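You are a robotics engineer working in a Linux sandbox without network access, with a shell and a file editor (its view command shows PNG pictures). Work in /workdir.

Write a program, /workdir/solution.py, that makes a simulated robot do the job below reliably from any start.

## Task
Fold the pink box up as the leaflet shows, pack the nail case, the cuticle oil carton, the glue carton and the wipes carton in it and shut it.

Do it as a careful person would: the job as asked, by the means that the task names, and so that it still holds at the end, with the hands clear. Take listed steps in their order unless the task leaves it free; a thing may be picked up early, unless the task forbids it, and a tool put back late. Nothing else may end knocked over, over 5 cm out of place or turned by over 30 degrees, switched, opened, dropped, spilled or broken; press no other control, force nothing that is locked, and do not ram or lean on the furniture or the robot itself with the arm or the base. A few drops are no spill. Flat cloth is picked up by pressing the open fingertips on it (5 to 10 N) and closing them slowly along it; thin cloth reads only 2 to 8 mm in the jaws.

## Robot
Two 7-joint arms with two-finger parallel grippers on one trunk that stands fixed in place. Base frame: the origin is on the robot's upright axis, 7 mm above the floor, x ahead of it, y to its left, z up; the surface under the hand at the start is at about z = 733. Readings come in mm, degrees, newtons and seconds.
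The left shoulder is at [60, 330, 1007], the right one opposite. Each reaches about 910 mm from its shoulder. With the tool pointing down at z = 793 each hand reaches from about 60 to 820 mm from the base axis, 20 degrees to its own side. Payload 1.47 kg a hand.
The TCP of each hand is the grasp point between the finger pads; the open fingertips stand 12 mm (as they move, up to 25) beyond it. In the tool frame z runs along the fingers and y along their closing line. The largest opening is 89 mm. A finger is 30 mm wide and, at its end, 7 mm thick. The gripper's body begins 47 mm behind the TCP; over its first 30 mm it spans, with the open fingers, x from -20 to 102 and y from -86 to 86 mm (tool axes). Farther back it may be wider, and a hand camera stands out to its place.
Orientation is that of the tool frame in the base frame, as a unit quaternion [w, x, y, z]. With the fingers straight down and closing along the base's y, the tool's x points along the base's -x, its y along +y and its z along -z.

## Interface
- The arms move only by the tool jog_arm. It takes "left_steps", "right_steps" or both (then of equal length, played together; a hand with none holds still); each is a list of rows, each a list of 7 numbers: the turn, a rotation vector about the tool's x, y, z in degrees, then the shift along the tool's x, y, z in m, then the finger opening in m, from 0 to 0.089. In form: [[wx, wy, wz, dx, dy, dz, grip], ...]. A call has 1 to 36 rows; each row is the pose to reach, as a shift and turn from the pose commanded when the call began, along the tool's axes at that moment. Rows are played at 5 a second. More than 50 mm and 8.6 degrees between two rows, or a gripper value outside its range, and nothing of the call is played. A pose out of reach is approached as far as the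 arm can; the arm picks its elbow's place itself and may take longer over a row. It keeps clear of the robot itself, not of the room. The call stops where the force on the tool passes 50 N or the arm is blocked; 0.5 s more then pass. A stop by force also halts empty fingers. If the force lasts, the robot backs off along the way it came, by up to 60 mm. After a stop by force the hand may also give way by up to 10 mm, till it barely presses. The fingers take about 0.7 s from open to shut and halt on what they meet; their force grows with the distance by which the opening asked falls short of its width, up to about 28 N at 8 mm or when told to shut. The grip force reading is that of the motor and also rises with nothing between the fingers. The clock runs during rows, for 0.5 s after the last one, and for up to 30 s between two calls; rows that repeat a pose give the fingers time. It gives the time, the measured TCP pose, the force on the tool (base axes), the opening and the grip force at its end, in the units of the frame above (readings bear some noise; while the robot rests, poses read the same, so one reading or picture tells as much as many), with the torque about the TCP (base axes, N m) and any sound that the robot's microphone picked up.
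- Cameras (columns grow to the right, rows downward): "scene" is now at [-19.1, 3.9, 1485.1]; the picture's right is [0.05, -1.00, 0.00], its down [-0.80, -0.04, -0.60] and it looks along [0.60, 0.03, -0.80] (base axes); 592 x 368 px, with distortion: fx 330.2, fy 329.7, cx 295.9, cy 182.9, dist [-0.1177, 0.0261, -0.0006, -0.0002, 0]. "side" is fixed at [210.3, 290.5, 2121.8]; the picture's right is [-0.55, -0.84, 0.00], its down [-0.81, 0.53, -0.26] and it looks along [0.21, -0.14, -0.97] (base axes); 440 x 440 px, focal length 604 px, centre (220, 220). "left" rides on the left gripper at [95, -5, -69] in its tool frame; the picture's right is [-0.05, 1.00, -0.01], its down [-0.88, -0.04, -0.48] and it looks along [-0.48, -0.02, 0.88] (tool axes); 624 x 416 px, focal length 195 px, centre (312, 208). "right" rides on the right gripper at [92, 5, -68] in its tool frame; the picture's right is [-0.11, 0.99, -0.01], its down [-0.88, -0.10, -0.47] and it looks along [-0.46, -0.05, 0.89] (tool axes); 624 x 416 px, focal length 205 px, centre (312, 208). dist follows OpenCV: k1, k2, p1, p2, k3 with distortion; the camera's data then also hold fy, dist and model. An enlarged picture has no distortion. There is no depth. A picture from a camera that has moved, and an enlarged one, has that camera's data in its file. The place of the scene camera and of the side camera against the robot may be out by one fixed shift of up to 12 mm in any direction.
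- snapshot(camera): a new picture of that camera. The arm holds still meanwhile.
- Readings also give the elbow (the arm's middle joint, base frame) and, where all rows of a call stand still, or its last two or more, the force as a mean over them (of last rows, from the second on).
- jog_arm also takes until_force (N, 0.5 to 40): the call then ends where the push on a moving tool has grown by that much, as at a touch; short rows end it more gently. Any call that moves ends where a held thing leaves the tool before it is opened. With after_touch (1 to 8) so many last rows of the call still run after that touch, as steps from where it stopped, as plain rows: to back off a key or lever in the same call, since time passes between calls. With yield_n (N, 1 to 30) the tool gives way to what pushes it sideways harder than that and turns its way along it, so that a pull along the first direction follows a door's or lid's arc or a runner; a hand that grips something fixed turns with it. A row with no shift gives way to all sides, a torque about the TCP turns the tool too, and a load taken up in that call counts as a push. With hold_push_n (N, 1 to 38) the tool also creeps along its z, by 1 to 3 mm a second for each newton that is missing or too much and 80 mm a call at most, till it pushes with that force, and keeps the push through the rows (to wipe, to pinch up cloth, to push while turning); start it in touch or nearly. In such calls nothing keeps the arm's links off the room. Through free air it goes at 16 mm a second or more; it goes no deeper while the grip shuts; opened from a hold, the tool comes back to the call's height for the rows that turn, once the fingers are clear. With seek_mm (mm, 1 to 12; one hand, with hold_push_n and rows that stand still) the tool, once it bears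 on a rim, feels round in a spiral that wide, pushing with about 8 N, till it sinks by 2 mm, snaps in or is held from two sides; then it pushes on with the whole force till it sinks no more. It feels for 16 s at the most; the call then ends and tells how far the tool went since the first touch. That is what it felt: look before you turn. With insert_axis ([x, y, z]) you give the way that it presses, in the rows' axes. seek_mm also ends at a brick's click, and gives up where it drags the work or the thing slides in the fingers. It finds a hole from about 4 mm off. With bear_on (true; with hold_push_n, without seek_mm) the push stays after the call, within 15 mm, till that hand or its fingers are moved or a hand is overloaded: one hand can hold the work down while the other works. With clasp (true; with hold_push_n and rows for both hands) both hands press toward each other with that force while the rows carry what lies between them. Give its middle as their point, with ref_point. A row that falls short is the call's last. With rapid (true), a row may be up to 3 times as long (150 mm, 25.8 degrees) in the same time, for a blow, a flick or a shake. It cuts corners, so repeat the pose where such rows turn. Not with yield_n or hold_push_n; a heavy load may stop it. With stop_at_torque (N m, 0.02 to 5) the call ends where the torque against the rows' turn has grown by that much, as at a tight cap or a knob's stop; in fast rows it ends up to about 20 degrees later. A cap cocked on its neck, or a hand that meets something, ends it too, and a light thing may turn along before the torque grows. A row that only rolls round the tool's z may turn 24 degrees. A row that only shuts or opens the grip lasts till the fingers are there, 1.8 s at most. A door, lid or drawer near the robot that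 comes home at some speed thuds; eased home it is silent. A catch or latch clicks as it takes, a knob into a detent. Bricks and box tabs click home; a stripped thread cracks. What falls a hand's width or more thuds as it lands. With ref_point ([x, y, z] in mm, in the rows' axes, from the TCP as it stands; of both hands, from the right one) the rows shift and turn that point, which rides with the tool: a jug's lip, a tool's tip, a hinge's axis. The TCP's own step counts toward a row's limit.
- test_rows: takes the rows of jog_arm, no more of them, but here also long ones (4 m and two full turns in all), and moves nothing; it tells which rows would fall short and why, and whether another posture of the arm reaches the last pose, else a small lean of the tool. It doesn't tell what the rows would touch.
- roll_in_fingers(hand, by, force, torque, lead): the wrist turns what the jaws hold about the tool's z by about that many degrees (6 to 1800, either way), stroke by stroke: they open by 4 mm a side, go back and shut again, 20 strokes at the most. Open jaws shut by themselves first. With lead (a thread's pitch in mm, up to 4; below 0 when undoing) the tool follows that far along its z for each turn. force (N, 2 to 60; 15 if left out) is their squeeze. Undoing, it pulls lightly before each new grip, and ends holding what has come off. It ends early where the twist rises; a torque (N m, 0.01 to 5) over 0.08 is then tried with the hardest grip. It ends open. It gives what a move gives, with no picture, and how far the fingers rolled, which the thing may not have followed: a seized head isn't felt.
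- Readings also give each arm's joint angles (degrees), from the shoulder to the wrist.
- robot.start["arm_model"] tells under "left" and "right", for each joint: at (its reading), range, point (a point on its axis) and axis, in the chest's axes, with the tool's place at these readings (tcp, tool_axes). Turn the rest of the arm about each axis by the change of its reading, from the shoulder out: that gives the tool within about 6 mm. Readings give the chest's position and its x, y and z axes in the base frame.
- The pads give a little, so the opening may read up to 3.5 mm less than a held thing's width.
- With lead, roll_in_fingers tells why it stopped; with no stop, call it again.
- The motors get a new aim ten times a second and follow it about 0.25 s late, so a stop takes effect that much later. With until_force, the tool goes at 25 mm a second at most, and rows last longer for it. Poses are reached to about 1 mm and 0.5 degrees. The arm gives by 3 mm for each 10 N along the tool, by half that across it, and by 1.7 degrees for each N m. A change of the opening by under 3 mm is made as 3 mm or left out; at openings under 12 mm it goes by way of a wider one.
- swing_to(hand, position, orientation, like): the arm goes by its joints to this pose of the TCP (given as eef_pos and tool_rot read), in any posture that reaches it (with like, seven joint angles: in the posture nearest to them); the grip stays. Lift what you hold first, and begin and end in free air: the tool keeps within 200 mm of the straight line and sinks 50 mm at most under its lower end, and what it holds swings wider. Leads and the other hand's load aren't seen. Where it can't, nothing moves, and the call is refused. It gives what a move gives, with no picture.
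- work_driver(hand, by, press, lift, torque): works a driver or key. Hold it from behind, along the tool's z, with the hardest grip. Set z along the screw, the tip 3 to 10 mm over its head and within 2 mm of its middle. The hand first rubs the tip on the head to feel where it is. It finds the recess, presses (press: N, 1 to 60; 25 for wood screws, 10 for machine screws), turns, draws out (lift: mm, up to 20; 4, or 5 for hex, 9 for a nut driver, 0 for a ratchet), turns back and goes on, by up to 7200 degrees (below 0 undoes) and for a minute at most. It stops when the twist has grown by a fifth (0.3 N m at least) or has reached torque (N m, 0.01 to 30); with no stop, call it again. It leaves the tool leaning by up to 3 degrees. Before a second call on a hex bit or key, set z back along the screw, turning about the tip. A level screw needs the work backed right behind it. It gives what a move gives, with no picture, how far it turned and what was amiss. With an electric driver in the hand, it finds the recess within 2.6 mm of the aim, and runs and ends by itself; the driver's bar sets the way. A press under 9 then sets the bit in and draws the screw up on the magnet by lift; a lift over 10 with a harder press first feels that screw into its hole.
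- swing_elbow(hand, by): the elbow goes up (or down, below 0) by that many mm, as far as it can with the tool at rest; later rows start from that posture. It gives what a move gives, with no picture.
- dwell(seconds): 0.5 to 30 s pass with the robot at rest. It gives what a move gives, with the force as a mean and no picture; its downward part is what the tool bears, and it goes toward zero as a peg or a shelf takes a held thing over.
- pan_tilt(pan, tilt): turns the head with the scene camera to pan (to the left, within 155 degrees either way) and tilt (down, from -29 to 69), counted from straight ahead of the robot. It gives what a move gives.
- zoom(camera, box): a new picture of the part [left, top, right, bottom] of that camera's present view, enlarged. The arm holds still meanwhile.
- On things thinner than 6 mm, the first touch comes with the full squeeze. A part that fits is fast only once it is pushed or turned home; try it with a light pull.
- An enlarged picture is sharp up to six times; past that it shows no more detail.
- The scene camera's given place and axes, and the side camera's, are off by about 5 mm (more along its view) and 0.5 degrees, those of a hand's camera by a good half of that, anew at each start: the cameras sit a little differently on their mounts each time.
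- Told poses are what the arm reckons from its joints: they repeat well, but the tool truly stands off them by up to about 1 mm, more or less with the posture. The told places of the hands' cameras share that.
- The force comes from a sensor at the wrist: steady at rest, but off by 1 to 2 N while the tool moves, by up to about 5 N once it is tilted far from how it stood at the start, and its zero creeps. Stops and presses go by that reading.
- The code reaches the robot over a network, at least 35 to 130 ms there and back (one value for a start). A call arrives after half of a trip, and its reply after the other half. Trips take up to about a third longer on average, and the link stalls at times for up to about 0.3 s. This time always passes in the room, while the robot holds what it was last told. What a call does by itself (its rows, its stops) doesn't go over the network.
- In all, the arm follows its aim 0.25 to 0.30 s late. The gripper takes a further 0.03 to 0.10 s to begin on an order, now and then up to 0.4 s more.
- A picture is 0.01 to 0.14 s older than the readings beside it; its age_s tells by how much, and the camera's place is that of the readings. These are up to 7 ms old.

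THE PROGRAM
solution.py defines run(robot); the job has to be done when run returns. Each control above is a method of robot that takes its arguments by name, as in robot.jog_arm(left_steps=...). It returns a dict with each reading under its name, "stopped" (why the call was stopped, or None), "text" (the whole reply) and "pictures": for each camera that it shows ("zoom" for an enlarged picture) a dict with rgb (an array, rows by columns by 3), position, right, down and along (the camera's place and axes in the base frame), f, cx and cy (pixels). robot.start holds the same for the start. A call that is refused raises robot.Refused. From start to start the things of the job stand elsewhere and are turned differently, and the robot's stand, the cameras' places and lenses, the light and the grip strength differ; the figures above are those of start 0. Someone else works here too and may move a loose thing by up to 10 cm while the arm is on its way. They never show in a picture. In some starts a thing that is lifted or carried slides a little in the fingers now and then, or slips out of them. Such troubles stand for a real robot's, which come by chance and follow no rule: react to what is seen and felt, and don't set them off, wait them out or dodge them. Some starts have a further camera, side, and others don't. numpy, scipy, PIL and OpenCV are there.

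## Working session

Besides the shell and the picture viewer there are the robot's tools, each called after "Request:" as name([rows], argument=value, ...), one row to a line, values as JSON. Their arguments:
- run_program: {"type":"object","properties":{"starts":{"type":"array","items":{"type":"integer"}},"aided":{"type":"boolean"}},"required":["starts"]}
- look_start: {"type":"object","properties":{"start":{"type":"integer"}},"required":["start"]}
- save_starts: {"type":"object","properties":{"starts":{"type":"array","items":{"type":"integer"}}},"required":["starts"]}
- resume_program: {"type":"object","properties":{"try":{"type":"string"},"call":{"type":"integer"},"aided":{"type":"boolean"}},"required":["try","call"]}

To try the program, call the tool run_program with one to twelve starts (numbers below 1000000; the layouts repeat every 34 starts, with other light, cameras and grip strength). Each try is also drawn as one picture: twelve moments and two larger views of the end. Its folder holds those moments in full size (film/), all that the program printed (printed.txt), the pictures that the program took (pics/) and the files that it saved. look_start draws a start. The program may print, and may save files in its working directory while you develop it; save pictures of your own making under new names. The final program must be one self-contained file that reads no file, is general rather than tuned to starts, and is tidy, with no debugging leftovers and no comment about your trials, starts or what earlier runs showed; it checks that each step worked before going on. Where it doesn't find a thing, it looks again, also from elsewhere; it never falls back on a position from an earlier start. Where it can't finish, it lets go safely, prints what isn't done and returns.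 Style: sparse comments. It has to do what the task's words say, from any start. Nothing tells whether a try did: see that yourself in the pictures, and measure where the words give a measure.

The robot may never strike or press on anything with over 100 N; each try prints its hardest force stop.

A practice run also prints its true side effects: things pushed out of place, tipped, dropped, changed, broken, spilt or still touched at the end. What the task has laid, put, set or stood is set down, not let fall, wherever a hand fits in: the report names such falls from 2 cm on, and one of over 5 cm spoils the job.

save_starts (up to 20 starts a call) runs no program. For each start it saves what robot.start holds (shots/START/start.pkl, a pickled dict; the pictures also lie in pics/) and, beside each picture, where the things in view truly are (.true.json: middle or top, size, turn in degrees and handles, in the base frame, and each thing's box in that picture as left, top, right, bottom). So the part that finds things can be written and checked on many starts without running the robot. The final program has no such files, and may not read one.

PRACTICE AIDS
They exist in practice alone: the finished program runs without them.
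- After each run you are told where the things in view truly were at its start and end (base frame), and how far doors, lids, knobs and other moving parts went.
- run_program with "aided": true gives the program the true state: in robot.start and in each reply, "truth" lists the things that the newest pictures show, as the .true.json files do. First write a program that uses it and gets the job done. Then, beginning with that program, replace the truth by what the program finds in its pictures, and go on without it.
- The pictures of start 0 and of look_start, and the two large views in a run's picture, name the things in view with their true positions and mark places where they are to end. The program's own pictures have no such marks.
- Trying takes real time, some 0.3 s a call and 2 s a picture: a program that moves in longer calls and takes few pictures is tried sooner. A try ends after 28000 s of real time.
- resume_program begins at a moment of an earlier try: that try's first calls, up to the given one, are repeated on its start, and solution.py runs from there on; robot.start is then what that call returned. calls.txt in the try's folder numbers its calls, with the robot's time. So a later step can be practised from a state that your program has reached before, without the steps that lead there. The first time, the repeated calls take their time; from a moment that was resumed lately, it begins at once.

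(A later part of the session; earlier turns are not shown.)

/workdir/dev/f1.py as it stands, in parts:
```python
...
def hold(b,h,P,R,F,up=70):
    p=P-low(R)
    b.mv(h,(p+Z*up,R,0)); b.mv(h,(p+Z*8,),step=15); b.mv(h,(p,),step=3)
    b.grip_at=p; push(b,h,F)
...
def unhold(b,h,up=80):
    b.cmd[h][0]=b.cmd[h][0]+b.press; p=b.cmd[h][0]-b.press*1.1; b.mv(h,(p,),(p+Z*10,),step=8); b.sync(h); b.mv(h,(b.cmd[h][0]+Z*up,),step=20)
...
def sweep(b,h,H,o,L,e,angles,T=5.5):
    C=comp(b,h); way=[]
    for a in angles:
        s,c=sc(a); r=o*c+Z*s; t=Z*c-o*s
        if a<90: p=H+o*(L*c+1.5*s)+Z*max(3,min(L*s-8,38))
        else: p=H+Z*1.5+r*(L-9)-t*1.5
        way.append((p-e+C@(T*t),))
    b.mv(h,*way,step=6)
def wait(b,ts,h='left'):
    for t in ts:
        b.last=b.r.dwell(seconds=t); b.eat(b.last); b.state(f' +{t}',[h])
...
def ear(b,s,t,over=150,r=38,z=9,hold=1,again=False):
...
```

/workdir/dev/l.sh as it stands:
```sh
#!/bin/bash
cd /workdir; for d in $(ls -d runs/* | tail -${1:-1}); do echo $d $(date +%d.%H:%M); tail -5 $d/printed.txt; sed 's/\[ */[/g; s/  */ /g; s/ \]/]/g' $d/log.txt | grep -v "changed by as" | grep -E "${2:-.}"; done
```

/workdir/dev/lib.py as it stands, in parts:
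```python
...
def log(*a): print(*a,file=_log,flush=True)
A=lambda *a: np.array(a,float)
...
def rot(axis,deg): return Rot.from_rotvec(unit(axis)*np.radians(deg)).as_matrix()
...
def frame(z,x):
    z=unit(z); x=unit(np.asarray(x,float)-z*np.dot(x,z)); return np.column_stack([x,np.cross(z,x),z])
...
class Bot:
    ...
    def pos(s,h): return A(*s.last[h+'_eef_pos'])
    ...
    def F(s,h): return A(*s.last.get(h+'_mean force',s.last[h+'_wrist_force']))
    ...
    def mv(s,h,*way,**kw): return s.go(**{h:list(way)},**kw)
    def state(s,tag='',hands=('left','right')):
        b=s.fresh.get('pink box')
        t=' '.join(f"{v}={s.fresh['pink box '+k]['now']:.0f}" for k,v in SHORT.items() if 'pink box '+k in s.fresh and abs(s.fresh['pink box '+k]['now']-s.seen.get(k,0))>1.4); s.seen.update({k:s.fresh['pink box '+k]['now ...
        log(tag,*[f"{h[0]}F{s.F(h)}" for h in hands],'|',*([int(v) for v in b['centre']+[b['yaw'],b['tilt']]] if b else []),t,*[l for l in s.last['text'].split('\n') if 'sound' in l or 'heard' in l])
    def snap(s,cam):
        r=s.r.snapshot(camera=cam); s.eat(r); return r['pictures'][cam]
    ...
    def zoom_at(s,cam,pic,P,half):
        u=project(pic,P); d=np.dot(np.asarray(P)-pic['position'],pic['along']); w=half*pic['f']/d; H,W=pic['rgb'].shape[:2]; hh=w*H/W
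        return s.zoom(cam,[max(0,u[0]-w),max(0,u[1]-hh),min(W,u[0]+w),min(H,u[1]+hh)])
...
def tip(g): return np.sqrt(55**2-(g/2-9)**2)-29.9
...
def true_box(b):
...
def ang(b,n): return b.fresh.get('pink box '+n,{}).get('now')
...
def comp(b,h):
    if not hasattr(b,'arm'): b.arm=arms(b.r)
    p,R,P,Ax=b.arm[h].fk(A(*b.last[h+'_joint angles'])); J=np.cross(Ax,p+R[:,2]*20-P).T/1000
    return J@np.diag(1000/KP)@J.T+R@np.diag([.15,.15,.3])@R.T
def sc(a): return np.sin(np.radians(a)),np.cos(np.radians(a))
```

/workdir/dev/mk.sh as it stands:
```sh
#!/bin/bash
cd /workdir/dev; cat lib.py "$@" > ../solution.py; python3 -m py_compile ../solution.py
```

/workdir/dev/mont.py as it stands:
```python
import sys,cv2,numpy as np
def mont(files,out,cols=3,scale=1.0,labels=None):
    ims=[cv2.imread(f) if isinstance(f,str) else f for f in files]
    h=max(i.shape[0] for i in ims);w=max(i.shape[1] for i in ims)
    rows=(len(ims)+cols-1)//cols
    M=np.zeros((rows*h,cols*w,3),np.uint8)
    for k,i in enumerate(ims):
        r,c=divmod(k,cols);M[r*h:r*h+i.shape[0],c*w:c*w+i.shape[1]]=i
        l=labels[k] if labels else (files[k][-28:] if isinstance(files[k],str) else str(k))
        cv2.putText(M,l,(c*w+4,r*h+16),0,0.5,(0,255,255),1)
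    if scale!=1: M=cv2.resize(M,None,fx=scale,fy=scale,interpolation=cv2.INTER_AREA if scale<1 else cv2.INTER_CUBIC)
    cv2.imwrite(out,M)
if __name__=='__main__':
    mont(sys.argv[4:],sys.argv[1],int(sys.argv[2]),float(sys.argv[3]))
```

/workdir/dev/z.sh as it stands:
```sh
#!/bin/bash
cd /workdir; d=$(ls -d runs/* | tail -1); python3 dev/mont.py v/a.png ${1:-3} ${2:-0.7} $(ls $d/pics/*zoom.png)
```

```bash
cd /workdir && dev/l.sh | sed 's/pink box //g' | head -62; dev/z.sh 3 0.9 2>/dev/null
```

```text
runs/046_start16 04.14:22
[0.17, 0.06, -0.07] 2.7 [-0.1 -0.8 -0.2] ['pink box', 'nail case', 'inside', 'cuticle oil carton', 'glue carton', 'wipes carton', 'left lid wing', 'inner wall', 'front wall', 'wall top', 'left side', 'right side', 'left front ear', 'lid', 'lid flap', 'left back ear']
raise 15 lF[1.2 -0.3 -2.3] | 570 107 735 4 0 LS=90 RS=90 LB=96 LF=90 FW=89 WT=84 IW=95 LID=3 LW=90 FL=99
['pink box', 'nail case', 'inside', 'cuticle oil carton', 'glue carton', 'wipes carton', 'left lid wing', 'inner wall', 'front wall', 'wall top', 'left side', 'right side', 'left front ear', 'lid', 'lid flap', 'left back ear']
[0.17, 0.05, -0.03] 2.7 [-0.6 -0.6 -0.5] ['pink box', 'nail case', 'inside', 'cuticle oil carton', 'glue carton', 'wipes carton', 'left lid wing', 'inner wall', 'front wall', 'wall top', 'left side', 'right side', 'left front ear', 'lid', 'lid flap', 'left back ear']
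raise 30 lF[1.4 -2.7 -5.2] | 570 107 735 4 0 
['pink box', 'nail case', 'inside', 'cuticle oil carton', 'glue carton', 'wipes carton', 'left lid wing', 'inner wall', 'front wall', 'wall top', 'left side', 'right side', 'left front ear', 'lid', 'lid flap', 'left back ear']
[0.11, 0.02, -0.01] 2.7 [-0.5 -0.7 -0.2] ['pink box', 'nail case', 'inside', 'cuticle oil carton', 'glue carton', 'wipes carton', 'left lid wing', 'inner wall', 'front wall', 'wall top', 'left side', 'right side', 'left front ear', 'lid', 'lid flap', 'left back ear']
raise 45 lF[0.6 -2.2 -6.6] | 570 107 735 4 0 LID=2
['pink box', 'nail case', 'inside', 'cuticle oil carton', 'glue carton', 'wipes carton', 'left lid wing', 'inner wall', 'front wall', 'wall top', 'left side', 'right side', 'left front ear', 'lid', 'lid flap', 'left back ear']
[0.05, -0.01, 0.05] 3.1 [-0.2 -0.2 0.2] ['pink box', 'nail case', 'inside', 'cuticle oil carton', 'glue carton', 'wipes carton', 'left lid wing', 'inner wall', 'front wall', 'wall top', 'left side', 'right side', 'left front ear', 'lid flap', 'lid', 'left back ear']
raise 60 lF[-0.1 -1.3 -8.7] | 570 107 735 4 0 
['pink box', 'nail case', 'inside', 'cuticle oil carton', 'glue carton', 'wipes carton', 'left lid wing', 'inner wall', 'front wall', 'wall top', 'left side', 'right side', 'left front ear', 'lid flap', 'lid', 'left back ear']
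rest lF[0.3 0.1 -0.2] | 570 107 735 4 0 RB=95 BW=13
```

View /workdir/v/a.png

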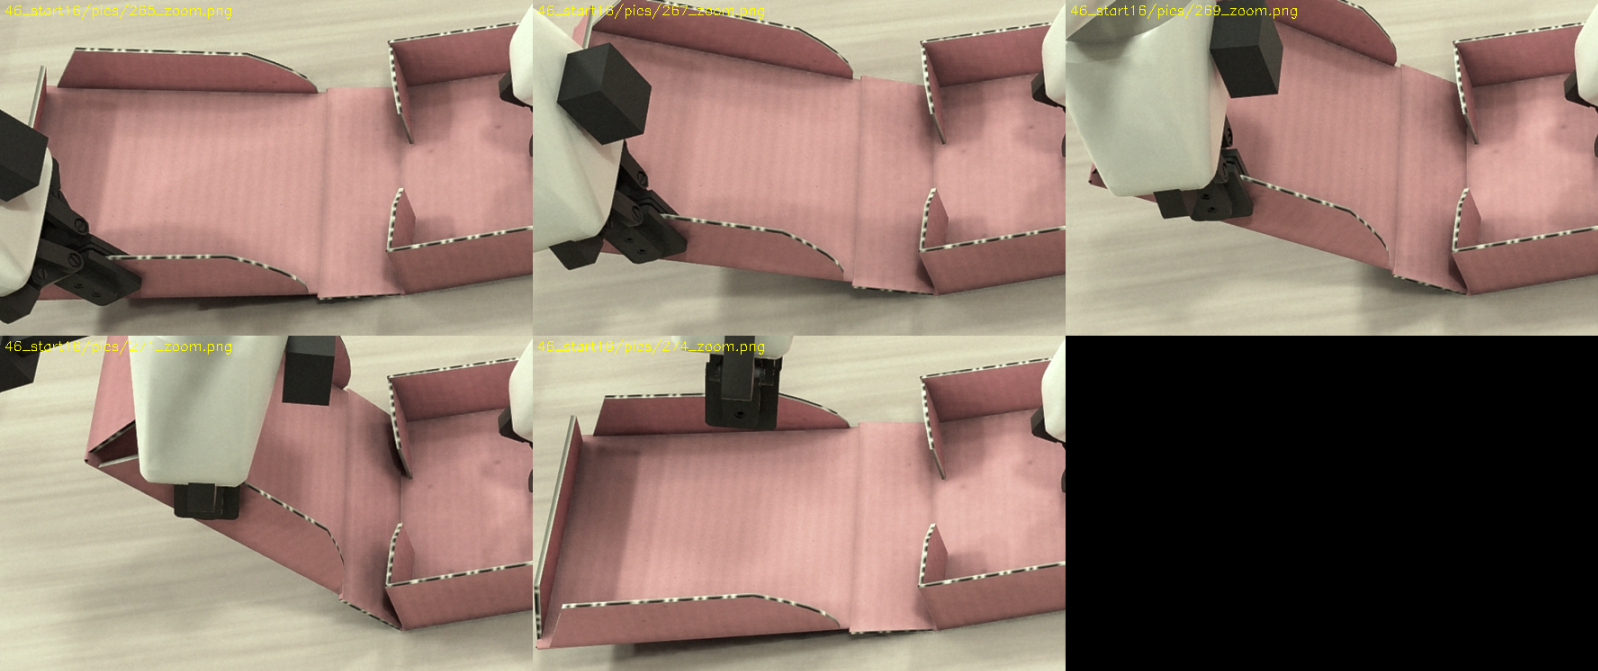

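```bash
cd /workdir; tail -1 runs/046_start16/calls.txt
cat > dev/e7.py <<'E'
def lidpt(a1,a2,s,w=0):
    d=lambda a:A(0,sc(a)[1],sc(a)[0])
    return A(0,91.5,1.5)+48*d(a1)+s*d(a1+a2)+w*d(a1+a2+90)
def run(robot):
    b=Bot(robot); S=b.snap('scene'); c,Rb=true_box(b); W=lambda *p:c+Rb@A(*p); h='left'; b.press=comp(b,'right')@A(0,0,-30)
    R=Rb@frame(-Z,X); e=Rb@Y*44.4-Z*tip(88.8)
    def at(a):
        if a<=90: return W(*(lidpt(a,0,173-np.interp(a,[10,50],[2,0]),-1.5)-Z*20))-e,R,89
        return W(*lidpt(90,a-90,153,-1.5))-e,R,89
    p=at(12)[0]+Rb@Y*15; b.mv(h,(p+Z*130,R,89))
    unhold(b,'right',10); Rr=Rb@frame(A(0,1,-1),X); b.mv('right',(W(0,-70,90),),(W(0,-130,110),Rr))
    hold(b,'right',W(0,-90,51),Rr,A(0,0,-22),up=30)
    b.mv(h,(p,),at(12),step=15); b.state('touch')
    for a in(27,42,57,72,87):
        b.mv(h,*[at(x) for x in range(a-12,a+1,3)]); b.state(f'push {a}')
        if np.linalg.norm(b.F(h))<.6: return
    for a in(105,120,135,150,160):
        b.mv(h,*[at(x) for x in (a-9,a-6,a-3,a)],step=15); b.state(f'push {a}')
        if np.linalg.norm(b.F(h))>12: break
    b.zoom_at('scene',S,W(0,0,60),160); b.state('end')
E
dev/mk.sh f1.py e7.py
```

```text
229 441.2 s zoom
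```

Request:
resume_program(try="046_start16", call=229, aided=true)

```text
start 16: the program ran to its end; ended at 462 s after 14 calls; force stops 0; side effects: order box front is still touched; order box roll is still touched; order box lid is still touched; picture: runs/047_start16/film.png
truly, at the start (base frame, mm): pink box middle [533.0, 101.0, 735.0], turned 6.0 degrees; nail case middle [695.0, -300.0, 747.0], turned -162.0 degrees; pink box inside top [533.0, 103.0, 736.0], turned 6.0 degrees; cuticle oil carton middle [753.0, -262.0, 750.0], turned 113.0 degrees; glue carton middle [776.0, -208.0, 747.0], turned -66.0 degrees; wipes carton middle [824.0, -190.0, 746.0], turned -39.0 degrees; pink box left back ear middle [412.0, 205.0, 735.0], turned to 0.0 degrees (shut 90.0, open 0.0); pink box left side middle [423.0, 90.0, 735.0], turned to 0.0 degrees (shut 90.0, open 0.0); pink box back wall middle [522.0, 216.0, 735.0], turned to -0.0 degrees (shut 90.0, open 0.0); pink box left lid wing middle [410.0, 319.0, 735.0], turned to 0.0 degrees (shut 90.0, open 0.0); pink box left front ear middle [435.0, -27.0, 735.0], turned to -0.0 degrees (shut 90.0, open 0.0); pink box lid middle [511.0, 326.0, 735.0], turned to 0.0 degrees (shut 90.0, open 0.0); pink box front wall middle [545.0, -14.0, 735.0], turned to -0.0 degrees (shut 90.0, open 0.0); pink box right back ear middle [632.0, 227.0, 735.0], turned to 0.0 degrees (shut 90.0, open 0.0); pink box right side middle [644.0, 112.0, 735.0], turned to 0.0 degrees (shut 90.0, open 0.0); pink box wall top middle [548.0, -41.0, 735.0], turned to -0.0 degrees (shut 90.0, open 0.0)
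truly, at the end (base frame, mm): pink box middle [571.0, 106.0, 735.0], turned 4.0 degrees; nail case middle [695.0, -300.0, 747.0], turned -162.0 degrees; pink box inside top [571.0, 108.0, 737.0], turned 4.0 degrees; cuticle oil carton middle [753.0, -262.0, 750.0], turned 113.0 degrees; glue carton middle [776.0, -208.0, 747.0], turned -66.0 degrees; wipes carton middle [824.0, -190.0, 746.0], turned -39.0 degrees; pink box wall top middle [576.0, 19.0, 783.0], turned to 84.1 degrees (shut 90.0, open 0.0); pink box lid flap middle [558.0, 301.0, 927.0], turned to 99.0 degrees (shut 90.0, open 0.0); pink box front wall middle [577.0, 15.0, 759.0], turned to 90.5 degrees (shut 90.0, open 0.0); pink box inner wall middle [576.0, 22.0, 760.0], turned to 95.0 degrees (shut 90.0, open 0.0); pink box lid middle [560.0, 274.0, 846.0], turned to 7.8 degrees (shut 90.0, open 0.0); pink box left lid wing middle [479.0, 254.0, 858.0], turned to 90.0 degrees (shut 90.0, open 0.0); pink box right lid wing middle [641.0, 265.0, 858.0], turned to 92.7 degrees (shut 90.0, open 0.0); pink box right side middle [657.0, 112.0, 759.0], turned to 90.0 degrees (shut 90.0, open 0.0); pink box left side middle [484.0, 101.0, 759.0], turned to 89.9 degrees (shut 90.0, open 0.0); pink box back wall middle [564.0, 213.0, 754.0], turned to 50.5 degrees (shut 90.0, open 0.0)
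truly, parts that move: pink box left back ear turns from 90 (shut) to 0 (open) degrees: 0 at the start, 0 to 95.5 on the way, 95.5 at the end; pink box left side turns from 90 (shut) to 0 (open) degrees: 0 at the start, 0 to 89.9 on the way, 89.9 at the end; pink box back wall turns from 90 (shut) to 0 (open) degrees: -0 at the start, -0 to 50.5 on the way, 50.5 at the end; pink box left lid wing turns from 90 (shut) to 0 (open) degrees: 0 at the start, 0 to 90.1 on the way, 90 at the end; pink box left front ear turns from 90 (shut) to 0 (open) degrees: -0 at the start, -0 to -0 on the way, -0 at the end; pink box lid turns from 90 (shut) to 0 (open) degrees: 0 at the start, -3.4 to 7.8 on the way, 7.8 at the end; pink box front wall turns from 90 (shut) to 0 (open) degrees: -0 at the start, -0 to 90.5 on the way, 90.5 at the end; pink box right back ear turns from 90 (shut) to 0 (open) degrees: 0 at the start, 0 to 94.8 on the way, 94.8 at the end
```

```bash
cd /workdir && dev/l.sh | sed 's/pink box //g' | head -62; dev/z.sh 3 1 2>/dev/null
```

```text
runs/047_start16 04.14:24
hold [0.3 0.3 -1.2] rF[-0.4 -1.1 21.] | 570 107 735 4 0 LS=90 RS=90 RF=90 FW=90 WT=84 IW=95 LID=-3 LW=90 RW=93 FL=99
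touch lF[-0.1 5. 0.8] rF[-0.5 -1.3 22.4] | 571 106 735 4 0 
push 27 lF[0. 6.3 2.5] rF[-0.6 -1.2 22.4] | 571 106 735 4 0 LID=-0
push 42 lF[0. 3. 1.9] rF[-0.6 -1.2 22.4] | 571 106 735 4 0 LID=5
push 57 lF[0. 0.5 0.] rF[-0.4 -1.1 22.3] | 571 106 735 4 0 LID=8
```

```bash
cd /workdir && python3 - <<'E'
s=open('dev/e7.py').read()
a=s.index("    p=at(12)"); e=s.index("    for a in(105")
s=s[:a]+"    for a in(72,87): b.mv(h,*[at(x) for x in range(a-12,a+1,3)]); b.state(f'push {a}')\n"+s[e:]
s=s.replace("(105,120,135,150,160)","(99,111,123,135,147,159)")
open('dev/e7.py','w').write(s)
E
dev/mk.sh f1.py e7.py
```

```text
(no output)
```

Request:
resume_program(try="047_start16", call=243, aided=true)

```text
start 16: the program ran to its end; ended at 472 s after 9 calls; force stops 0; side effects: order box front is still touched; order box roll is still touched; order box lid is still touched; picture: runs/048_start16/film.png
truly, at the start (base frame, mm): pink box middle [533.0, 101.0, 735.0], turned 6.0 degrees; nail case middle [695.0, -300.0, 747.0], turned -162.0 degrees; pink box inside top [533.0, 103.0, 736.0], turned 6.0 degrees; cuticle oil carton middle [753.0, -262.0, 750.0], turned 113.0 degrees; glue carton middle [776.0, -208.0, 747.0], turned -66.0 degrees; wipes carton middle [824.0, -190.0, 746.0], turned -39.0 degrees; pink box left back ear middle [412.0, 205.0, 735.0], turned to 0.0 degrees (shut 90.0, open 0.0); pink box left side middle [423.0, 90.0, 735.0], turned to 0.0 degrees (shut 90.0, open 0.0); pink box back wall middle [522.0, 216.0, 735.0], turned to -0.0 degrees (shut 90.0, open 0.0); pink box left lid wing middle [410.0, 319.0, 735.0], turned to 0.0 degrees (shut 90.0, open 0.0); pink box left front ear middle [435.0, -27.0,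 735.0], turned to -0.0 degrees (shut 90.0, open 0.0); pink box lid middle [511.0, 326.0, 735.0], turned to 0.0 degrees (shut 90.0, open 0.0); pink box front wall middle [545.0, -14.0, 735.0], turned to -0.0 degrees (shut 90.0, open 0.0); pink box right back ear middle [632.0, 227.0, 735.0], turned to 0.0 degrees (shut 90.0, open 0.0); pink box right side middle [644.0, 112.0, 735.0], turned to 0.0 degrees (shut 90.0, open 0.0); pink box wall top middle [548.0, -41.0, 735.0], turned to -0.0 degrees (shut 90.0, open 0.0)
truly, at the end (base frame, mm): pink box middle [571.0, 106.0, 736.0], turned 4.0 degrees; nail case middle [695.0, -300.0, 747.0], turned -162.0 degrees; pink box inside top [571.0, 108.0, 737.0], turned 4.0 degrees; cuticle oil carton middle [753.0, -262.0, 750.0], turned 113.0 degrees; glue carton middle [776.0, -208.0, 747.0], turned -66.0 degrees; wipes carton middle [824.0, -190.0, 746.0], turned -39.0 degrees; pink box wall top middle [576.0, 18.0, 783.0], turned to 84.1 degrees (shut 90.0, open 0.0); pink box lid flap middle [575.0, 46.0, 864.0], turned to 99.0 degrees (shut 90.0, open 0.0); pink box front wall middle [577.0, 15.0, 759.0], turned to 90.0 degrees (shut 90.0, open 0.0); pink box inner wall middle [576.0, 22.0, 760.0], turned to 95.0 degrees (shut 90.0, open 0.0); pink box left front ear middle [519.0, 14.0, 759.0], turned to 89.6 degrees (shut 90.0, open 0.0); pink box lid middle [569.0, 125.0, 833.0], turned to 54.7 degrees (shut 90.0, open 0.0); pink box right lid wing middle [651.0, 117.0, 819.0], turned to 92.7 degrees (shut 90.0, open 0.0); pink box left lid wing middle [488.0, 107.0, 819.0], turned to 90.0 degrees (shut 90.0, open 0.0); pink box right side middle [657.0, 112.0, 760.0], turned to 90.0 degrees (shut 90.0, open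 0.0); pink box left side middle [484.0, 100.0, 760.0], turned to 89.9 degrees (shut 90.0, open 0.0)
truly, parts that move: pink box left back ear turns from 90 (shut) to 0 (open) degrees: 0 at the start, 0 to 95.5 on the way, 95.5 at the end; pink box left side turns from 90 (shut) to 0 (open) degrees: 0 at the start, 0 to 89.9 on the way, 89.9 at the end; pink box back wall turns from 90 (shut) to 0 (open) degrees: -0 at the start, -0 to 13.4 on the way, 13.4 at the end; pink box left lid wing turns from 90 (shut) to 0 (open) degrees: 0 at the start, 0 to 90 on the way, 90 at the end; pink box left front ear turns from 90 (shut) to 0 (open) degrees: -0 at the start, -0 to 89.6 on the way, 89.6 at the end; pink box lid turns from 90 (shut) to 0 (open) degrees: 0 at the start, -3.4 to 54.7 on the way, 54.7 at the end; pink box front wall turns from 90 (shut) to 0 (open) degrees: -0 at the start, -0 to 90.5 on the way, 90 at the end; pink box right back ear turns from 90 (shut) to 0 (open) degrees: 0 at the start, 0 to 94.8 on the way, 94.8 at the end
```

```bash
cd /workdir && dev/l.sh | sed 's/pink box //g' | head -62; dev/z.sh 1 1 2>/dev/null
```

```text
runs/048_start16 04.14:25
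push 72 lF[-0.1 0.5 -0.3] rF[-0.4 -1. 22.4] | 571 106 735 4 0 LS=90 RS=90 RF=90 FW=90 WT=84 IW=95 LID=10 LW=90 RW=93 FL=99
push 87 lF[-0.2 0.5 -0.3] rF[-0.7 -1.2 22.4] | 571 106 735 4 0 
push 99 lF[0.2 0.6 0.2] rF[-0.3 -1. 22.3] | 571 106 735 4 0 
push 111 lF[0.1 0.7 -0.1] rF[-1.1 -1.4 23.1] | 571 106 735 4 0 LID=20
push 123 lF[-0.2 0.7 0.2] rF[-0.7 -1.2 22.5] | 571 106 735 4 0 LID=32
push 135 lF[0.6 0.4 0.5] rF[-0.6 -1. 22.5] | 571 106 735 4 0 LID=44
push 147 lF[-1.5 2. 14.1] rF[-0.5 -2.1 21.] | 571 106 736 4 0 LID=55
end lF[-1.5 2. 14.1] rF[-0.5 -2.1 21.] | 571 106 736 4 0 LF=90
```

View /workdir/v/a.png

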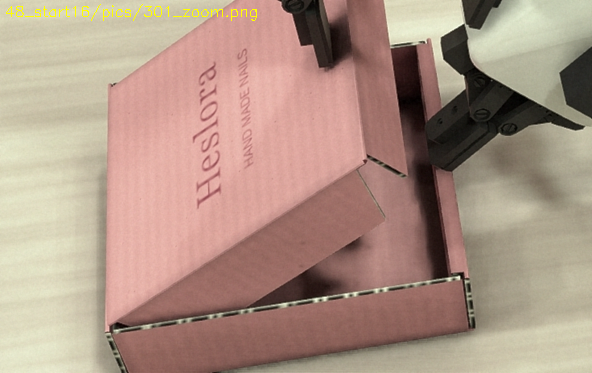

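```bash
cd /workdir && tail -4 runs/048_start16/calls.txt; cat > dev/e7.py <<'E'
def lidpt(a1,a2,s,w=0):
    d=lambda a:A(0,sc(a)[1],sc(a)[0])
    return A(0,91.5,1.5)+48*d(a1)+s*d(a1+a2)+w*d(a1+a2+90)
def run(robot):
    b=Bot(robot); S=b.snap('scene'); c,Rb=true_box(b); W=lambda *p:c+Rb@A(*p); h='left'; b.press=comp(b,'right')@A(0,0,-22)
    def at(a,g=10,t=20):
        R=Rb@rot(X,-t)@frame(-Z,X); e=R@A(0,-g/2,tip(g))
        return W(*lidpt(90,a-90,153,-1.5))-e,R,g
    b.mv(h,*[at(133,g,0) for g in range(85,9,-5)],*[at(133,10,t) for t in range(0,21,4)]); b.state('narrow')
    for a in(147,159,165,171,176,180,181):
        b.mv(h,*[at(x) for x in (a-1,a)],step=8); b.state(f'push {a}')
        if np.linalg.norm(b.F(h))>15: break
    b.zoom_at('scene',S,W(0,0,60),160); b.state('end')
    b.mv(h,(b.cmd[h][0]+Z*30,),step=5); b.state('off');b.mv(h,(b.cmd[h][0]+Z*130,),step=15); b.state('off'); wait(b,(5,)); b.zoom_at('scene',S,W(0,0,60),160); b.state('end')
    unhold(b,'right',150); wait(b,(10,)); b.zoom_at('scene',S,W(0,0,60),160); b.state('end')
E
dev/mk.sh f1.py e7.py
```

```text
249 469.1 s jog_arm
250 470.5 s jog_arm
251 471.9 s jog_arm
252 471.9 s zoom
```

Request:
resume_program(try="048_start16", call=250, aided=true)

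```text
start 16: the program ran to its end; ended at 510 s after 18 calls; force stops 0; side effects: none; picture: runs/049_start16/film.png
truly, at the start (base frame, mm): pink box middle [533.0, 101.0, 735.0], turned 6.0 degrees; nail case middle [695.0, -300.0, 747.0], turned -162.0 degrees; pink box inside top [533.0, 103.0, 736.0], turned 6.0 degrees; cuticle oil carton middle [753.0, -262.0, 750.0], turned 113.0 degrees; glue carton middle [776.0, -208.0, 747.0], turned -66.0 degrees; wipes carton middle [824.0, -190.0, 746.0], turned -39.0 degrees; pink box left back ear middle [412.0, 205.0, 735.0], turned to 0.0 degrees (shut 90.0, open 0.0); pink box left side middle [423.0, 90.0, 735.0], turned to 0.0 degrees (shut 90.0, open 0.0); pink box back wall middle [522.0, 216.0, 735.0], turned to -0.0 degrees (shut 90.0, open 0.0); pink box left lid wing middle [410.0, 319.0, 735.0], turned to 0.0 degrees (shut 90.0, open 0.0); pink box left front ear middle [435.0, -27.0, 735.0], turned to -0.0 degrees (shut 90.0, open 0.0); pink box lid middle [511.0, 326.0, 735.0], turned to 0.0 degrees (shut 90.0, open 0.0); pink box front wall middle [545.0, -14.0, 735.0], turned to -0.0 degrees (shut 90.0, open 0.0); pink box right back ear middle [632.0, 227.0, 735.0], turned to 0.0 degrees (shut 90.0, open 0.0); pink box right side middle [644.0, 112.0, 735.0], turned to 0.0 degrees (shut 90.0, open 0.0); pink box wall top middle [548.0, -41.0, 735.0], turned to -0.0 degrees (shut 90.0, open 0.0)
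truly, at the end (base frame, mm): pink box middle [571.0, 106.0, 735.0], turned 4.0 degrees; nail case middle [695.0, -300.0, 747.0], turned -162.0 degrees; pink box inside top [571.0, 108.0, 736.0], turned 4.0 degrees; cuticle oil carton middle [753.0, -262.0, 750.0], turned 113.0 degrees; glue carton middle [776.0, -208.0, 747.0], turned -66.0 degrees; wipes carton middle [824.0, -190.0, 746.0], turned -39.0 degrees; pink box lid flap middle [566.0, 186.0, 936.0], turned to 98.7 degrees (shut 90.0, open 0.0); pink box wall top middle [577.0, 18.0, 783.0], turned to 84.1 degrees (shut 90.0, open 0.0); pink box inner wall middle [576.0, 22.0, 760.0], turned to 95.0 degrees (shut 90.0, open 0.0); pink box front wall middle [577.0, 15.0, 759.0], turned to 89.4 degrees (shut 90.0, open 0.0); pink box lid middle [563.0, 217.0, 857.0], turned to 50.0 degrees (shut 90.0, open 0.0); pink box right lid wing middle [646.0, 203.0, 857.0], turned to 92.7 degrees (shut 90.0, open 0.0); pink box left lid wing middle [483.0, 193.0, 857.0], turned to 90.2 degrees (shut 90.0, open 0.0); pink box left front ear middle [519.0, 14.0, 759.0], turned to 89.6 degrees (shut 90.0, open 0.0); pink box right side middle [657.0, 112.0, 759.0], turned to 90.0 degrees (shut 90.0, open 0.0); pink box left side middle [484.0, 101.0, 759.0], turned to 89.9 degrees (shut 90.0, open 0.0)
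truly, parts that move: pink box left back ear turns from 90 (shut) to 0 (open) degrees: 0 at the start, 0 to 0 on the way, 0 at the end; pink box left side turns from 90 (shut) to 0 (open) degrees: 0 at the start, 0 to 89.9 on the way, 89.9 at the end; pink box back wall turns from 90 (shut) to 0 (open) degrees: -0 at the start, -0 to 90.7 on the way, 90.4 at the end; pink box left lid wing turns from 90 (shut) to 0 (open) degrees: 0 at the start, 0 to 90.2 on the way, 90.2 at the end; pink box left front ear turns from 90 (shut) to 0 (open) degrees: -0 at the start, -0 to 89.9 on the way, 89.6 at the end; pink box lid turns from 90 (shut) to 0 (open) degrees: 0 at the start, 0 to 89.4 on the way, 50 at the end; pink box front wall turns from 90 (shut) to 0 (open) degrees: -0 at the start, -0 to 90.5 on the way, 89.4 at the end; pink box right back ear turns from 90 (shut) to 0 (open) degrees: 0 at the start, 0 to 0 on the way, 0 at the end
```

```bash
cd /workdir && dev/l.sh | sed 's/pink box //g' | head -62; dev/z.sh 3 1 2>/dev/null
```

```text
runs/049_start16 04.14:27
narrow lF[-0.8 -0.8 5.8] rF[-0.4 -1.1 22.4] | 571 106 735 4 0 LS=90 RS=90 FW=90 WT=84 IW=95 BW=86 LID=46 LW=90 RW=93 FL=129
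 stopped: row 6 (left hand): the held thing left the tool; the comman
push 147 lF[0.1 0.1 0.2] rF[-0.9 -1.5 22.9] | 571 106 735 4 0 BW=90 LID=58 FL=100
push 159 lF[0.5 0.4 0.4] rF[-0.6 -1.1 22.5] | 571 106 735 4 0 LID=69
push 165 lF[0.5 -0.3 0.8] rF[-0.4 -1.1 22.2] | 571 106 735 4 0 LID=75
push 171 lF[0.6 0.3 0.5] rF[-0.6 -1.2 22.4] | 571 106 735 4 0 LID=81
push 176 lF[0.9 0.9 1.9] rF[-0.7 -1.9 22.6] | 571 106 735 4 0 LID=86
push 180 lF[-0.9 1.5 5.3] rF[-0.4 -2.2 22.2] | 571 106 735 4 0 LID=89 FL=99
push 181 lF[-1.5 2. 9.5] rF[-0.5 -2.7 22.] | 571 106 735 4 0 
end lF[-1.5 2. 9.5] rF[-0.5 -2.7 22.] | 571 106 735 4 0 LF=90
off lF[0.4 -0.1 0.] rF[-0.8 -1.4 22.5] | 571 106 735 4 0 LID=87
off lF[0.3 0.1 -0.4] rF[-0.6 -0.9 22.2] | 571 106 735 4 0 LID=56
 +5 lF[0.3 -0.1 -0.1] | 571 106 735 4 0 LID=50
end lF[0.3 -0.1 -0.1] rF[-0.7 -1.1 22.4] | 571 106 735 4 0 
 +10 lF[-1.2 2. 6.3] | 571 106 735 4 0 
end lF[-1.2 2. 6.3] rF[1.1 -1.9 -6.4] | 571 106 735 4 0 
```

View /workdir/v/a.png

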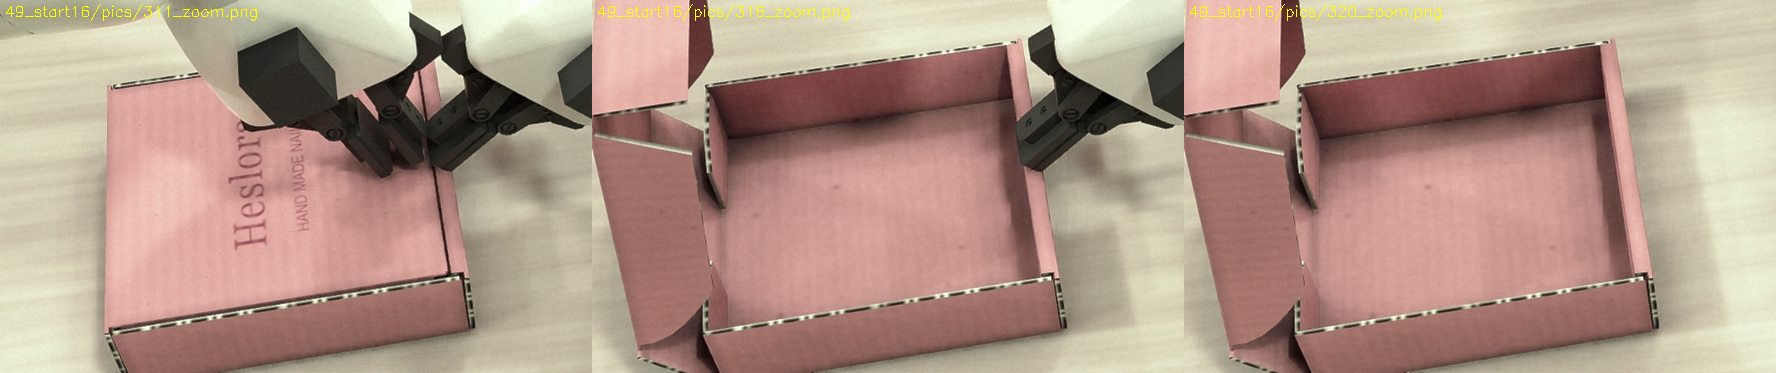

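```bash
cd /workdir; cat > dev/e7.py <<'E'
def lidpt(a1,a2,s,w=0):
    d=lambda a:A(0,sc(a)[1],sc(a)[0])
    return A(0,91.5,1.5)+48*d(a1)+s*d(a1+a2)+w*d(a1+a2+90)
def run(robot):
    b=Bot(robot); S=b.snap('scene'); c,Rb=true_box(b); W=lambda *p:c+Rb@A(*p); h='left'; b.press=comp(b,'right')@A(0,0,-22)
    def at(a,g=10,t=20):
        R=Rb@rot(X,-t)@frame(-Z,X); e=R@A(0,-g/2,tip(g))
        return W(*lidpt(90,a-90,153,-1.5))-e,R,g
    b.cmd['right'][0]+=b.press; p=b.pos('right'); b.mv('right',(p+Z*3,),(p+Z*4-Rb@Y*20,),(p+Z*30-Rb@Y*60,),step=6); b.state('away')
    for a in(178,179,180,181,182,183,184,185,186,187,188):
        b.mv(h,at(a),(),step=8); b.state(f'push {a} {ang(b,"lid")} {ang(b,"back wall")}',[h])
        if np.linalg.norm(b.F(h))>22 or 'heard' in b.last['text']: break
    b.zoom_at('scene',S,W(0,0,60),160); b.state('end')
    b.mv(h,(b.cmd[h][0]+Z*60,),step=8)
    for i in range(5): wait(b,(1+i,)); log(ang(b,"lid"),ang(b,"back wall"))
    b.zoom_at('scene',S,W(0,0,60),160); b.state('end')
E
dev/mk.sh f1.py e7.py
```

```text
(no output)
```

Request:
resume_program(try="049_start16", call=256, aided=true)

```text
start 16: the program ran to its end; ended at 519 s after 21 calls; force stops 0; side effects: order box lid is still touched; picture: runs/050_start16/film.png
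truly, at the start (base frame, mm): pink box middle [533.0, 101.0, 735.0], turned 6.0 degrees; nail case middle [695.0, -300.0, 747.0], turned -162.0 degrees; pink box inside top [533.0, 103.0, 736.0], turned 6.0 degrees; cuticle oil carton middle [753.0, -262.0, 750.0], turned 113.0 degrees; glue carton middle [776.0, -208.0, 747.0], turned -66.0 degrees; wipes carton middle [824.0, -190.0, 746.0], turned -39.0 degrees; pink box left back ear middle [412.0, 205.0, 735.0], turned to 0.0 degrees (shut 90.0, open 0.0); pink box left side middle [423.0, 90.0, 735.0], turned to 0.0 degrees (shut 90.0, open 0.0); pink box back wall middle [522.0, 216.0, 735.0], turned to -0.0 degrees (shut 90.0, open 0.0); pink box left lid wing middle [410.0, 319.0, 735.0], turned to 0.0 degrees (shut 90.0, open 0.0); pink box left front ear middle [435.0, -27.0, 735.0], turned to -0.0 degrees (shut 90.0, open 0.0); pink box lid middle [511.0, 326.0, 735.0], turned to 0.0 degrees (shut 90.0, open 0.0); pink box front wall middle [545.0, -14.0, 735.0], turned to -0.0 degrees (shut 90.0, open 0.0); pink box right back ear middle [632.0, 227.0, 735.0], turned to 0.0 degrees (shut 90.0, open 0.0); pink box right side middle [644.0, 112.0, 735.0], turned to 0.0 degrees (shut 90.0, open 0.0); pink box wall top middle [548.0, -41.0, 735.0], turned to -0.0 degrees (shut 90.0, open 0.0)
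truly, at the end (base frame, mm): pink box middle [571.0, 102.0, 735.0], turned 4.0 degrees; nail case middle [695.0, -300.0, 747.0], turned -162.0 degrees; pink box inside top [571.0, 104.0, 736.0], turned 4.0 degrees; cuticle oil carton middle [753.0, -262.0, 750.0], turned 113.0 degrees; glue carton middle [776.0, -208.0, 747.0], turned -66.0 degrees; wipes carton middle [824.0, -190.0, 746.0], turned -39.0 degrees; pink box lid flap middle [576.0, 27.0, 806.0], turned to 98.9 degrees (shut 90.0, open 0.0); pink box wall top middle [576.0, 14.0, 783.0], turned to 84.1 degrees (shut 90.0, open 0.0); pink box lid middle [570.0, 113.0, 804.0], turned to 79.6 degrees (shut 90.0, open 0.0); pink box inner wall middle [576.0, 18.0, 760.0], turned to 95.0 degrees (shut 90.0, open 0.0); pink box front wall middle [577.0, 10.0, 759.0], turned to 89.4 degrees (shut 90.0, open 0.0); pink box left front ear middle [519.0, 10.0, 759.0], turned to 89.6 degrees (shut 90.0, open 0.0); pink box right lid wing middle [652.0, 110.0, 787.0], turned to 92.7 degrees (shut 90.0, open 0.0); pink box left lid wing middle [489.0, 100.0, 787.0], turned to 90.2 degrees (shut 90.0, open 0.0); pink box left side middle [484.0, 97.0, 759.0], turned to 89.9 degrees (shut 90.0, open 0.0); pink box right side middle [657.0, 108.0, 759.0], turned to 90.0 degrees (shut 90.0, open 0.0)
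truly, parts that move: pink box left back ear turns from 90 (shut) to 0 (open) degrees: 0 at the start, 0 to 0 on the way, 0 at the end; pink box left side turns from 90 (shut) to 0 (open) degrees: 0 at the start, 0 to 89.9 on the way, 89.9 at the end; pink box back wall turns from 90 (shut) to 0 (open) degrees: -0 at the start, -0 to 90.7 on the way, 90.7 at the end; pink box left lid wing turns from 90 (shut) to 0 (open) degrees: 0 at the start, 0 to 90.2 on the way, 90.2 at the end; pink box left front ear turns from 90 (shut) to 0 (open) degrees: -0 at the start, -0 to 89.6 on the way, 89.6 at the end; pink box lid turns from 90 (shut) to 0 (open) degrees: 0 at the start, 0 to 91.9 on the way, 79.6 at the end; pink box front wall turns from 90 (shut) to 0 (open) degrees: -0 at the start, -0 to 90.5 on the way, 89.4 at the end; pink box right back ear turns from 90 (shut) to 0 (open) degrees: 0 at the start, 0 to 0 on the way, 0 at the end
```

```bash
cd /workdir && dev/l.sh | sed 's/pink box //g' | head -62; dev/z.sh 3 1 2>/dev/null
```

```text
runs/050_start16 04.14:29
away lF[0.2 -0.2 0.4] rF[-0.2 -0.1 0.] | 571 106 735 4 0 LS=90 RS=90 FW=89 WT=84 IW=95 BW=90 LID=81 LW=90 RW=93 FL=99
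push 178 88.3 90.5 lF[0.4 0. 0.6] | 571 106 735 4 0 LID=88
push 179 89.5 90.5 lF[0.5 -0.4 0.5] | 571 106 735 4 0 
push 180 90.3 90.4 lF[0.1 -0.2 0.5] | 571 106 735 4 0 LID=90
push 181 91.4 90.5 lF[0.3 -0.1 0.6] | 571 106 735 4 0 
push 182 91.9 90.5 lF[-0.2 -0.1 2.4] | 571 106 735 4 0 LID=92
push 183 91.8 90.5 lF[-2.1 1.5 6.8] | 571 106 735 4 0 
push 184 91.8 90.5 lF[-1.6 3.1 8.5] | 572 105 735 4 0 
push 185 91.8 90.5 lF[0. 2.7 6.5] | 573 102 735 4 0 
push 186 91.9 90.5 lF[0.1 1.3 9.1] | 573 101 735 4 0 
push 187 91.8 90.6 lF[-2.4 2.9 13.1] | 573 101 735 4 0 
push 188 91.8 90.7 lF[-4.6 3.3 17.9] | 573 101 735 4 0 
end lF[-4.6 3.3 17.9] rF[-0.2 0.2 -0.2] | 573 101 735 4 0 LF=90
 +1 lF[0.5 -0. 0.3] | 571 102 735 4 0 LID=80
79.6 None
 +2 lF[0.4 -0.1 0.2] | 571 102 735 4 0 
79.6 None
 +3 lF[0.3 -0.1 0.2] | 571 102 735 4 0 
79.6 None
 +4 lF[0.3 -0. 0.2] | 571 102 735 4 0 
79.6 None
 +5 lF[0.3 -0. 0.2] | 571 102 735 4 0 
79.6 None
end lF[0.3 -0. 0.2] rF[-0.3 0.1 0.1] | 571 102 735 4 0 
```

```bash
cd /workdir
grep -n dwell runs/043_start16/calls.txt | tail -1
cat > dev/e7.py <<'E'
def lidpt(a1,a2,s,w=0):
    d=lambda a:A(0,sc(a)[1],sc(a)[0])
    return A(0,91.5,1.5)+48*d(a1)+s*d(a1+a2)+w*d(a1+a2+90)
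def run(robot):
    b=Bot(robot); S=b.snap('scene'); c,Rb=true_box(b); W=lambda *p:c+Rb@A(*p); h='left'; b.press=comp(b,'right')@A(0,0,-35)
    o=Rb@Y; R=b.R(h); b.cmd[h][2]=0; e=R@A(0,0,tip(0))-o*4.2
    sweep(b,h,W(0,312.4,0),o,40,e,[*range(15,100,8),100],T=3); b.state('over',[h]); b.mv(h,(W(0,365,60),),(W(0,365,130),),step=10); b.state('flap')
    unhold(b,'right',100); hold(b,'right',W(0,-10,3),Rb@frame(A(0,0.55,-1),X),A(0,0,-30),up=100); b.snap('scene')
    ear(b,1,1,160,hold=3,again=True); ear(b,-1,1,160,hold=3,again=True); c,Rb=true_box(b)
    at=lambda a:(W(*(lidpt(a,0,125,33)-X*81)),Rb@rot(X,a-40)@frame(-Z,Y))
    p,R=at(0); b.mv(h,(p-R[:,2]*90,R,30)); b.mv(h,(p,),step=15); b.mv(h,(p,R,0)); b.state('pinch')
    b.mv(h,*[at(x) for x in range(3,61,3)]); b.mv(h,(None,None,30)); p,R=at(60); b.mv(h,(p-R[:,2]*90,)); b.state('rest',[h])
    def at(a):
        R=Rb@rot(X,-45)@frame(-Z,X); e=R@A(0,-44.4,tip(88.8))
        if a<=45: return W(*lidpt(a,0,173,-1.5))+R[:,2]*20-e,R,89
        return W(*lidpt(min(a,90),max(0,a-90),np.interp(a,[120,160],[153,150]),-1.5))-e,R,89
    p,R,_=at(6); b.mv(h,(p+Rb@Y*30+Z*130,R,89))
    unhold(b,'right',10); Rr=Rb@frame(A(0,1,-1),X); b.mv('right',(W(0,-70,90),),(W(0,-130,110),Rr))
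    hold(b,'right',W(0,-90,51),Rr,A(0,0,-22),up=30)
    b.mv(h,(p+Rb@Y*30,),at(6),step=15); b.state('touch')
    for a in(27,48,69,90,111): b.mv(h,*[at(x) for x in range(a-18,a+1,3)]); b.state(f'push {a}',[h])
    unhold(b,'right',10); b.mv('right',(W(0,-190,100),)); b.state('free',[h])
    for a in(126,141,156): b.mv(h,*[at(x) for x in range(a-12,a+1,3)]); b.state(f'push {a}',[h])
    b.zoom_at('scene',S,W(0,0,60),160); b.state('end')
E
dev/mk.sh f1.py e7.py
```

```text
180:180 375.9 s dwell
```

Request:
resume_program(try="043_start16", call=178, aided=true)

```text
start 16: the program ran to its end; ended at 467 s after 53 calls; force stops 0; side effects: order box flap is still touched; picture: runs/051_start16/film.png
truly, at the start (base frame, mm): pink box middle [533.0, 101.0, 735.0], turned 6.0 degrees; nail case middle [695.0, -300.0, 747.0], turned -162.0 degrees; pink box inside top [533.0, 103.0, 736.0], turned 6.0 degrees; cuticle oil carton middle [753.0, -262.0, 750.0], turned 113.0 degrees; glue carton middle [776.0, -208.0, 747.0], turned -66.0 degrees; wipes carton middle [824.0, -190.0, 746.0], turned -39.0 degrees; pink box left back ear middle [412.0, 205.0, 735.0], turned to 0.0 degrees (shut 90.0, open 0.0); pink box left side middle [423.0, 90.0, 735.0], turned to 0.0 degrees (shut 90.0, open 0.0); pink box back wall middle [522.0, 216.0, 735.0], turned to -0.0 degrees (shut 90.0, open 0.0); pink box left lid wing middle [410.0, 319.0, 735.0], turned to 0.0 degrees (shut 90.0, open 0.0); pink box left front ear middle [435.0, -27.0, 735.0], turned to -0.0 degrees (shut 90.0, open 0.0); pink box lid middle [511.0, 326.0, 735.0], turned to 0.0 degrees (shut 90.0, open 0.0); pink box front wall middle [545.0, -14.0, 735.0], turned to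 -0.0 degrees (shut 90.0, open 0.0); pink box right back ear middle [632.0, 227.0, 735.0], turned to 0.0 degrees (shut 90.0, open 0.0); pink box right side middle [644.0, 112.0, 735.0], turned to 0.0 degrees (shut 90.0, open 0.0); pink box wall top middle [548.0, -41.0, 735.0], turned to -0.0 degrees (shut 90.0, open 0.0)
truly, at the end (base frame, mm): pink box middle [571.0, -177.0, 735.0], turned 0.0 degrees; nail case middle [711.0, -319.0, 747.0], turned -156.0 degrees; pink box inside top [571.0, -175.0, 736.0], turned 0.0 degrees; cuticle oil carton middle [766.0, -276.0, 750.0], turned 119.0 degrees; glue carton middle [783.0, -221.0, 747.0], turned -60.0 degrees; wipes carton middle [829.0, -198.0, 746.0], turned -33.0 degrees; pink box lid flap middle [571.0, 82.0, 893.0], turned to 64.1 degrees (shut 90.0, open 0.0); pink box lid middle [571.0, 21.0, 818.0], turned to 5.6 degrees (shut 90.0, open 0.0); pink box back wall middle [571.0, -65.0, 749.0], turned to 34.5 degrees (shut 90.0, open 0.0); pink box right back ear middle [630.0, -89.0, 759.0], turned to 91.5 degrees (shut 90.0, open 0.0); pink box right lid wing middle [652.0, 11.0, 834.0], turned to 92.7 degrees (shut 90.0, open 0.0); pink box left back ear middle [511.0, -89.0, 759.0], turned to 91.1 degrees (shut 90.0, open 0.0); pink box left lid wing middle [489.0, 11.0, 834.0], turned to 91.0 degrees (shut 90.0, open 0.0); pink box right side middle [657.0, -177.0, 759.0], turned to 90.0 degrees (shut 90.0, open 0.0); pink box left side middle [484.0, -177.0, 759.0], turned to 89.9 degrees (shut 90.0, open 0.0); pink box wall top middle [571.0, -265.0, 783.0], turned to 84.2 degrees (shut 90.0, open 0.0)
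truly, parts that move: pink box left back ear turns from 90 (shut) to 0 (open) degrees: 0 at the start, -45.2 to 160.4 on the way, 91.1 at the end; pink box left side turns from 90 (shut) to 0 (open) degrees: 0 at the start, 0 to 150.8 on the way, 89.9 at the end; pink box back wall turns from 90 (shut) to 0 (open) degrees: -0 at the start, -0.1 to 46 on the way, 34.5 at the end; pink box left lid wing turns from 90 (shut) to 0 (open) degrees: 0 at the start, 0 to 161.1 on the way, 91 at the end; pink box left front ear turns from 90 (shut) to 0 (open) degrees: -0 at the start, -45.3 to 132.6 on the way, 89.6 at the end; pink box lid turns from 90 (shut) to 0 (open) degrees: 0 at the start, -3.2 to 19.7 on the way, 5.6 at the end; pink box front wall turns from 90 (shut) to 0 (open) degrees: -0 at the start, -0.1 to 92.9 on the way, 89.4 at the end; pink box right back ear turns from 90 (shut) to 0 (open) degrees: 0 at the start, -58.2 to 161.4 on the way, 91.5 at the end
```

```bash
cd /workdir && dev/l.sh | sed 's/pink box //g' | head -62; dev/z.sh 1 1 2>/dev/null; tail -1 runs/051*/calls.txt
```

```text
runs/051_start16 04.14:42
over lF[1.2 2.9 1.2] | 569 110 735 4 0 LS=90 RS=90 LB=76 RB=76 IW=95 LW=92 RW=93 FL=104
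flap lF[0.2 0. -0.1] rF[-3.3 -5.4 35.9] | 569 110 735 4 0 FL=53
hold [-0.9 0.7 -1.1] rF[-1.7 -0.7 28.8] | 570 108 735 4 0 LF=90 RF=90 FW=89 WT=84
ear 120 lF[-0.3 0.2 -0.3] | 570 108 735 4 0 RB=120
ear over lF[-0.4 -0.1 -0.1] | 570 108 735 4 0 RB=161
 +3 lF[-0.2 0.2 0.1] | 570 108 735 4 0 
ear done lF[0.4 0. -0.5] | 570 108 735 4 0 RB=92
ear 120 lF[0.3 0.7 -0.1] | 570 108 735 4 0 LB=121
ear over lF[-1.2 1.4 -0.9] | 570 108 735 4 0 LB=160
 +3 lF[-1.9 0.9 -1.3] | 570 108 735 4 0 
ear done lF[0.4 0.1 -0.2] | 570 108 735 4 0 LB=92
pinch lF[0.2 -0. 0.1] rF[-1.6 -0.8 30.2] | 570 108 735 4 0 
rest lF[0. 0.2 -0.1] | 571 109 735 4 0 BW=12
hold [0.3 0.5 -0.9] rF[-0.1 -1. 21.4] | 571 108 735 4 0 LID=-3
touch lF[0.6 0.9 0.1] rF[-0.5 -0.8 22.3] | 571 108 735 4 0 FL=75
push 27 lF[0.4 -0.1 -0.2] | 571 108 735 4 0 LID=1 FL=53
push 48 lF[0.4 0.1 -0.6] | 571 108 735 4 0 LID=5
push 69 lF[0.7 0.5 -0.5] | 571 108 736 4 0 LID=10
push 90 lF[0.1 0.4 0.1] | 571 108 735 4 0 
push 111 lF[0.5 0.6 0.2] | 571 108 735 4 0 LID=20
free lF[0.5 0.2 0.] | 584 -81 735 4 0 
push 126 lF[0.6 0.2 0.4] | 584 -128 735 3 0 BW=42 LID=6 FL=56
push 141 lF[0.5 -0.1 0.] | 575 -151 735 1 0 FL=53
push 156 lF[0.3 0.5 0.7] | 571 -177 735 0 0 BW=34 FL=64
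end lF[0.3 0.5 0.7] rF[-0.3 0.4 0.2] | 571 -177 735 0 0 
231 466.5 s zoom
```

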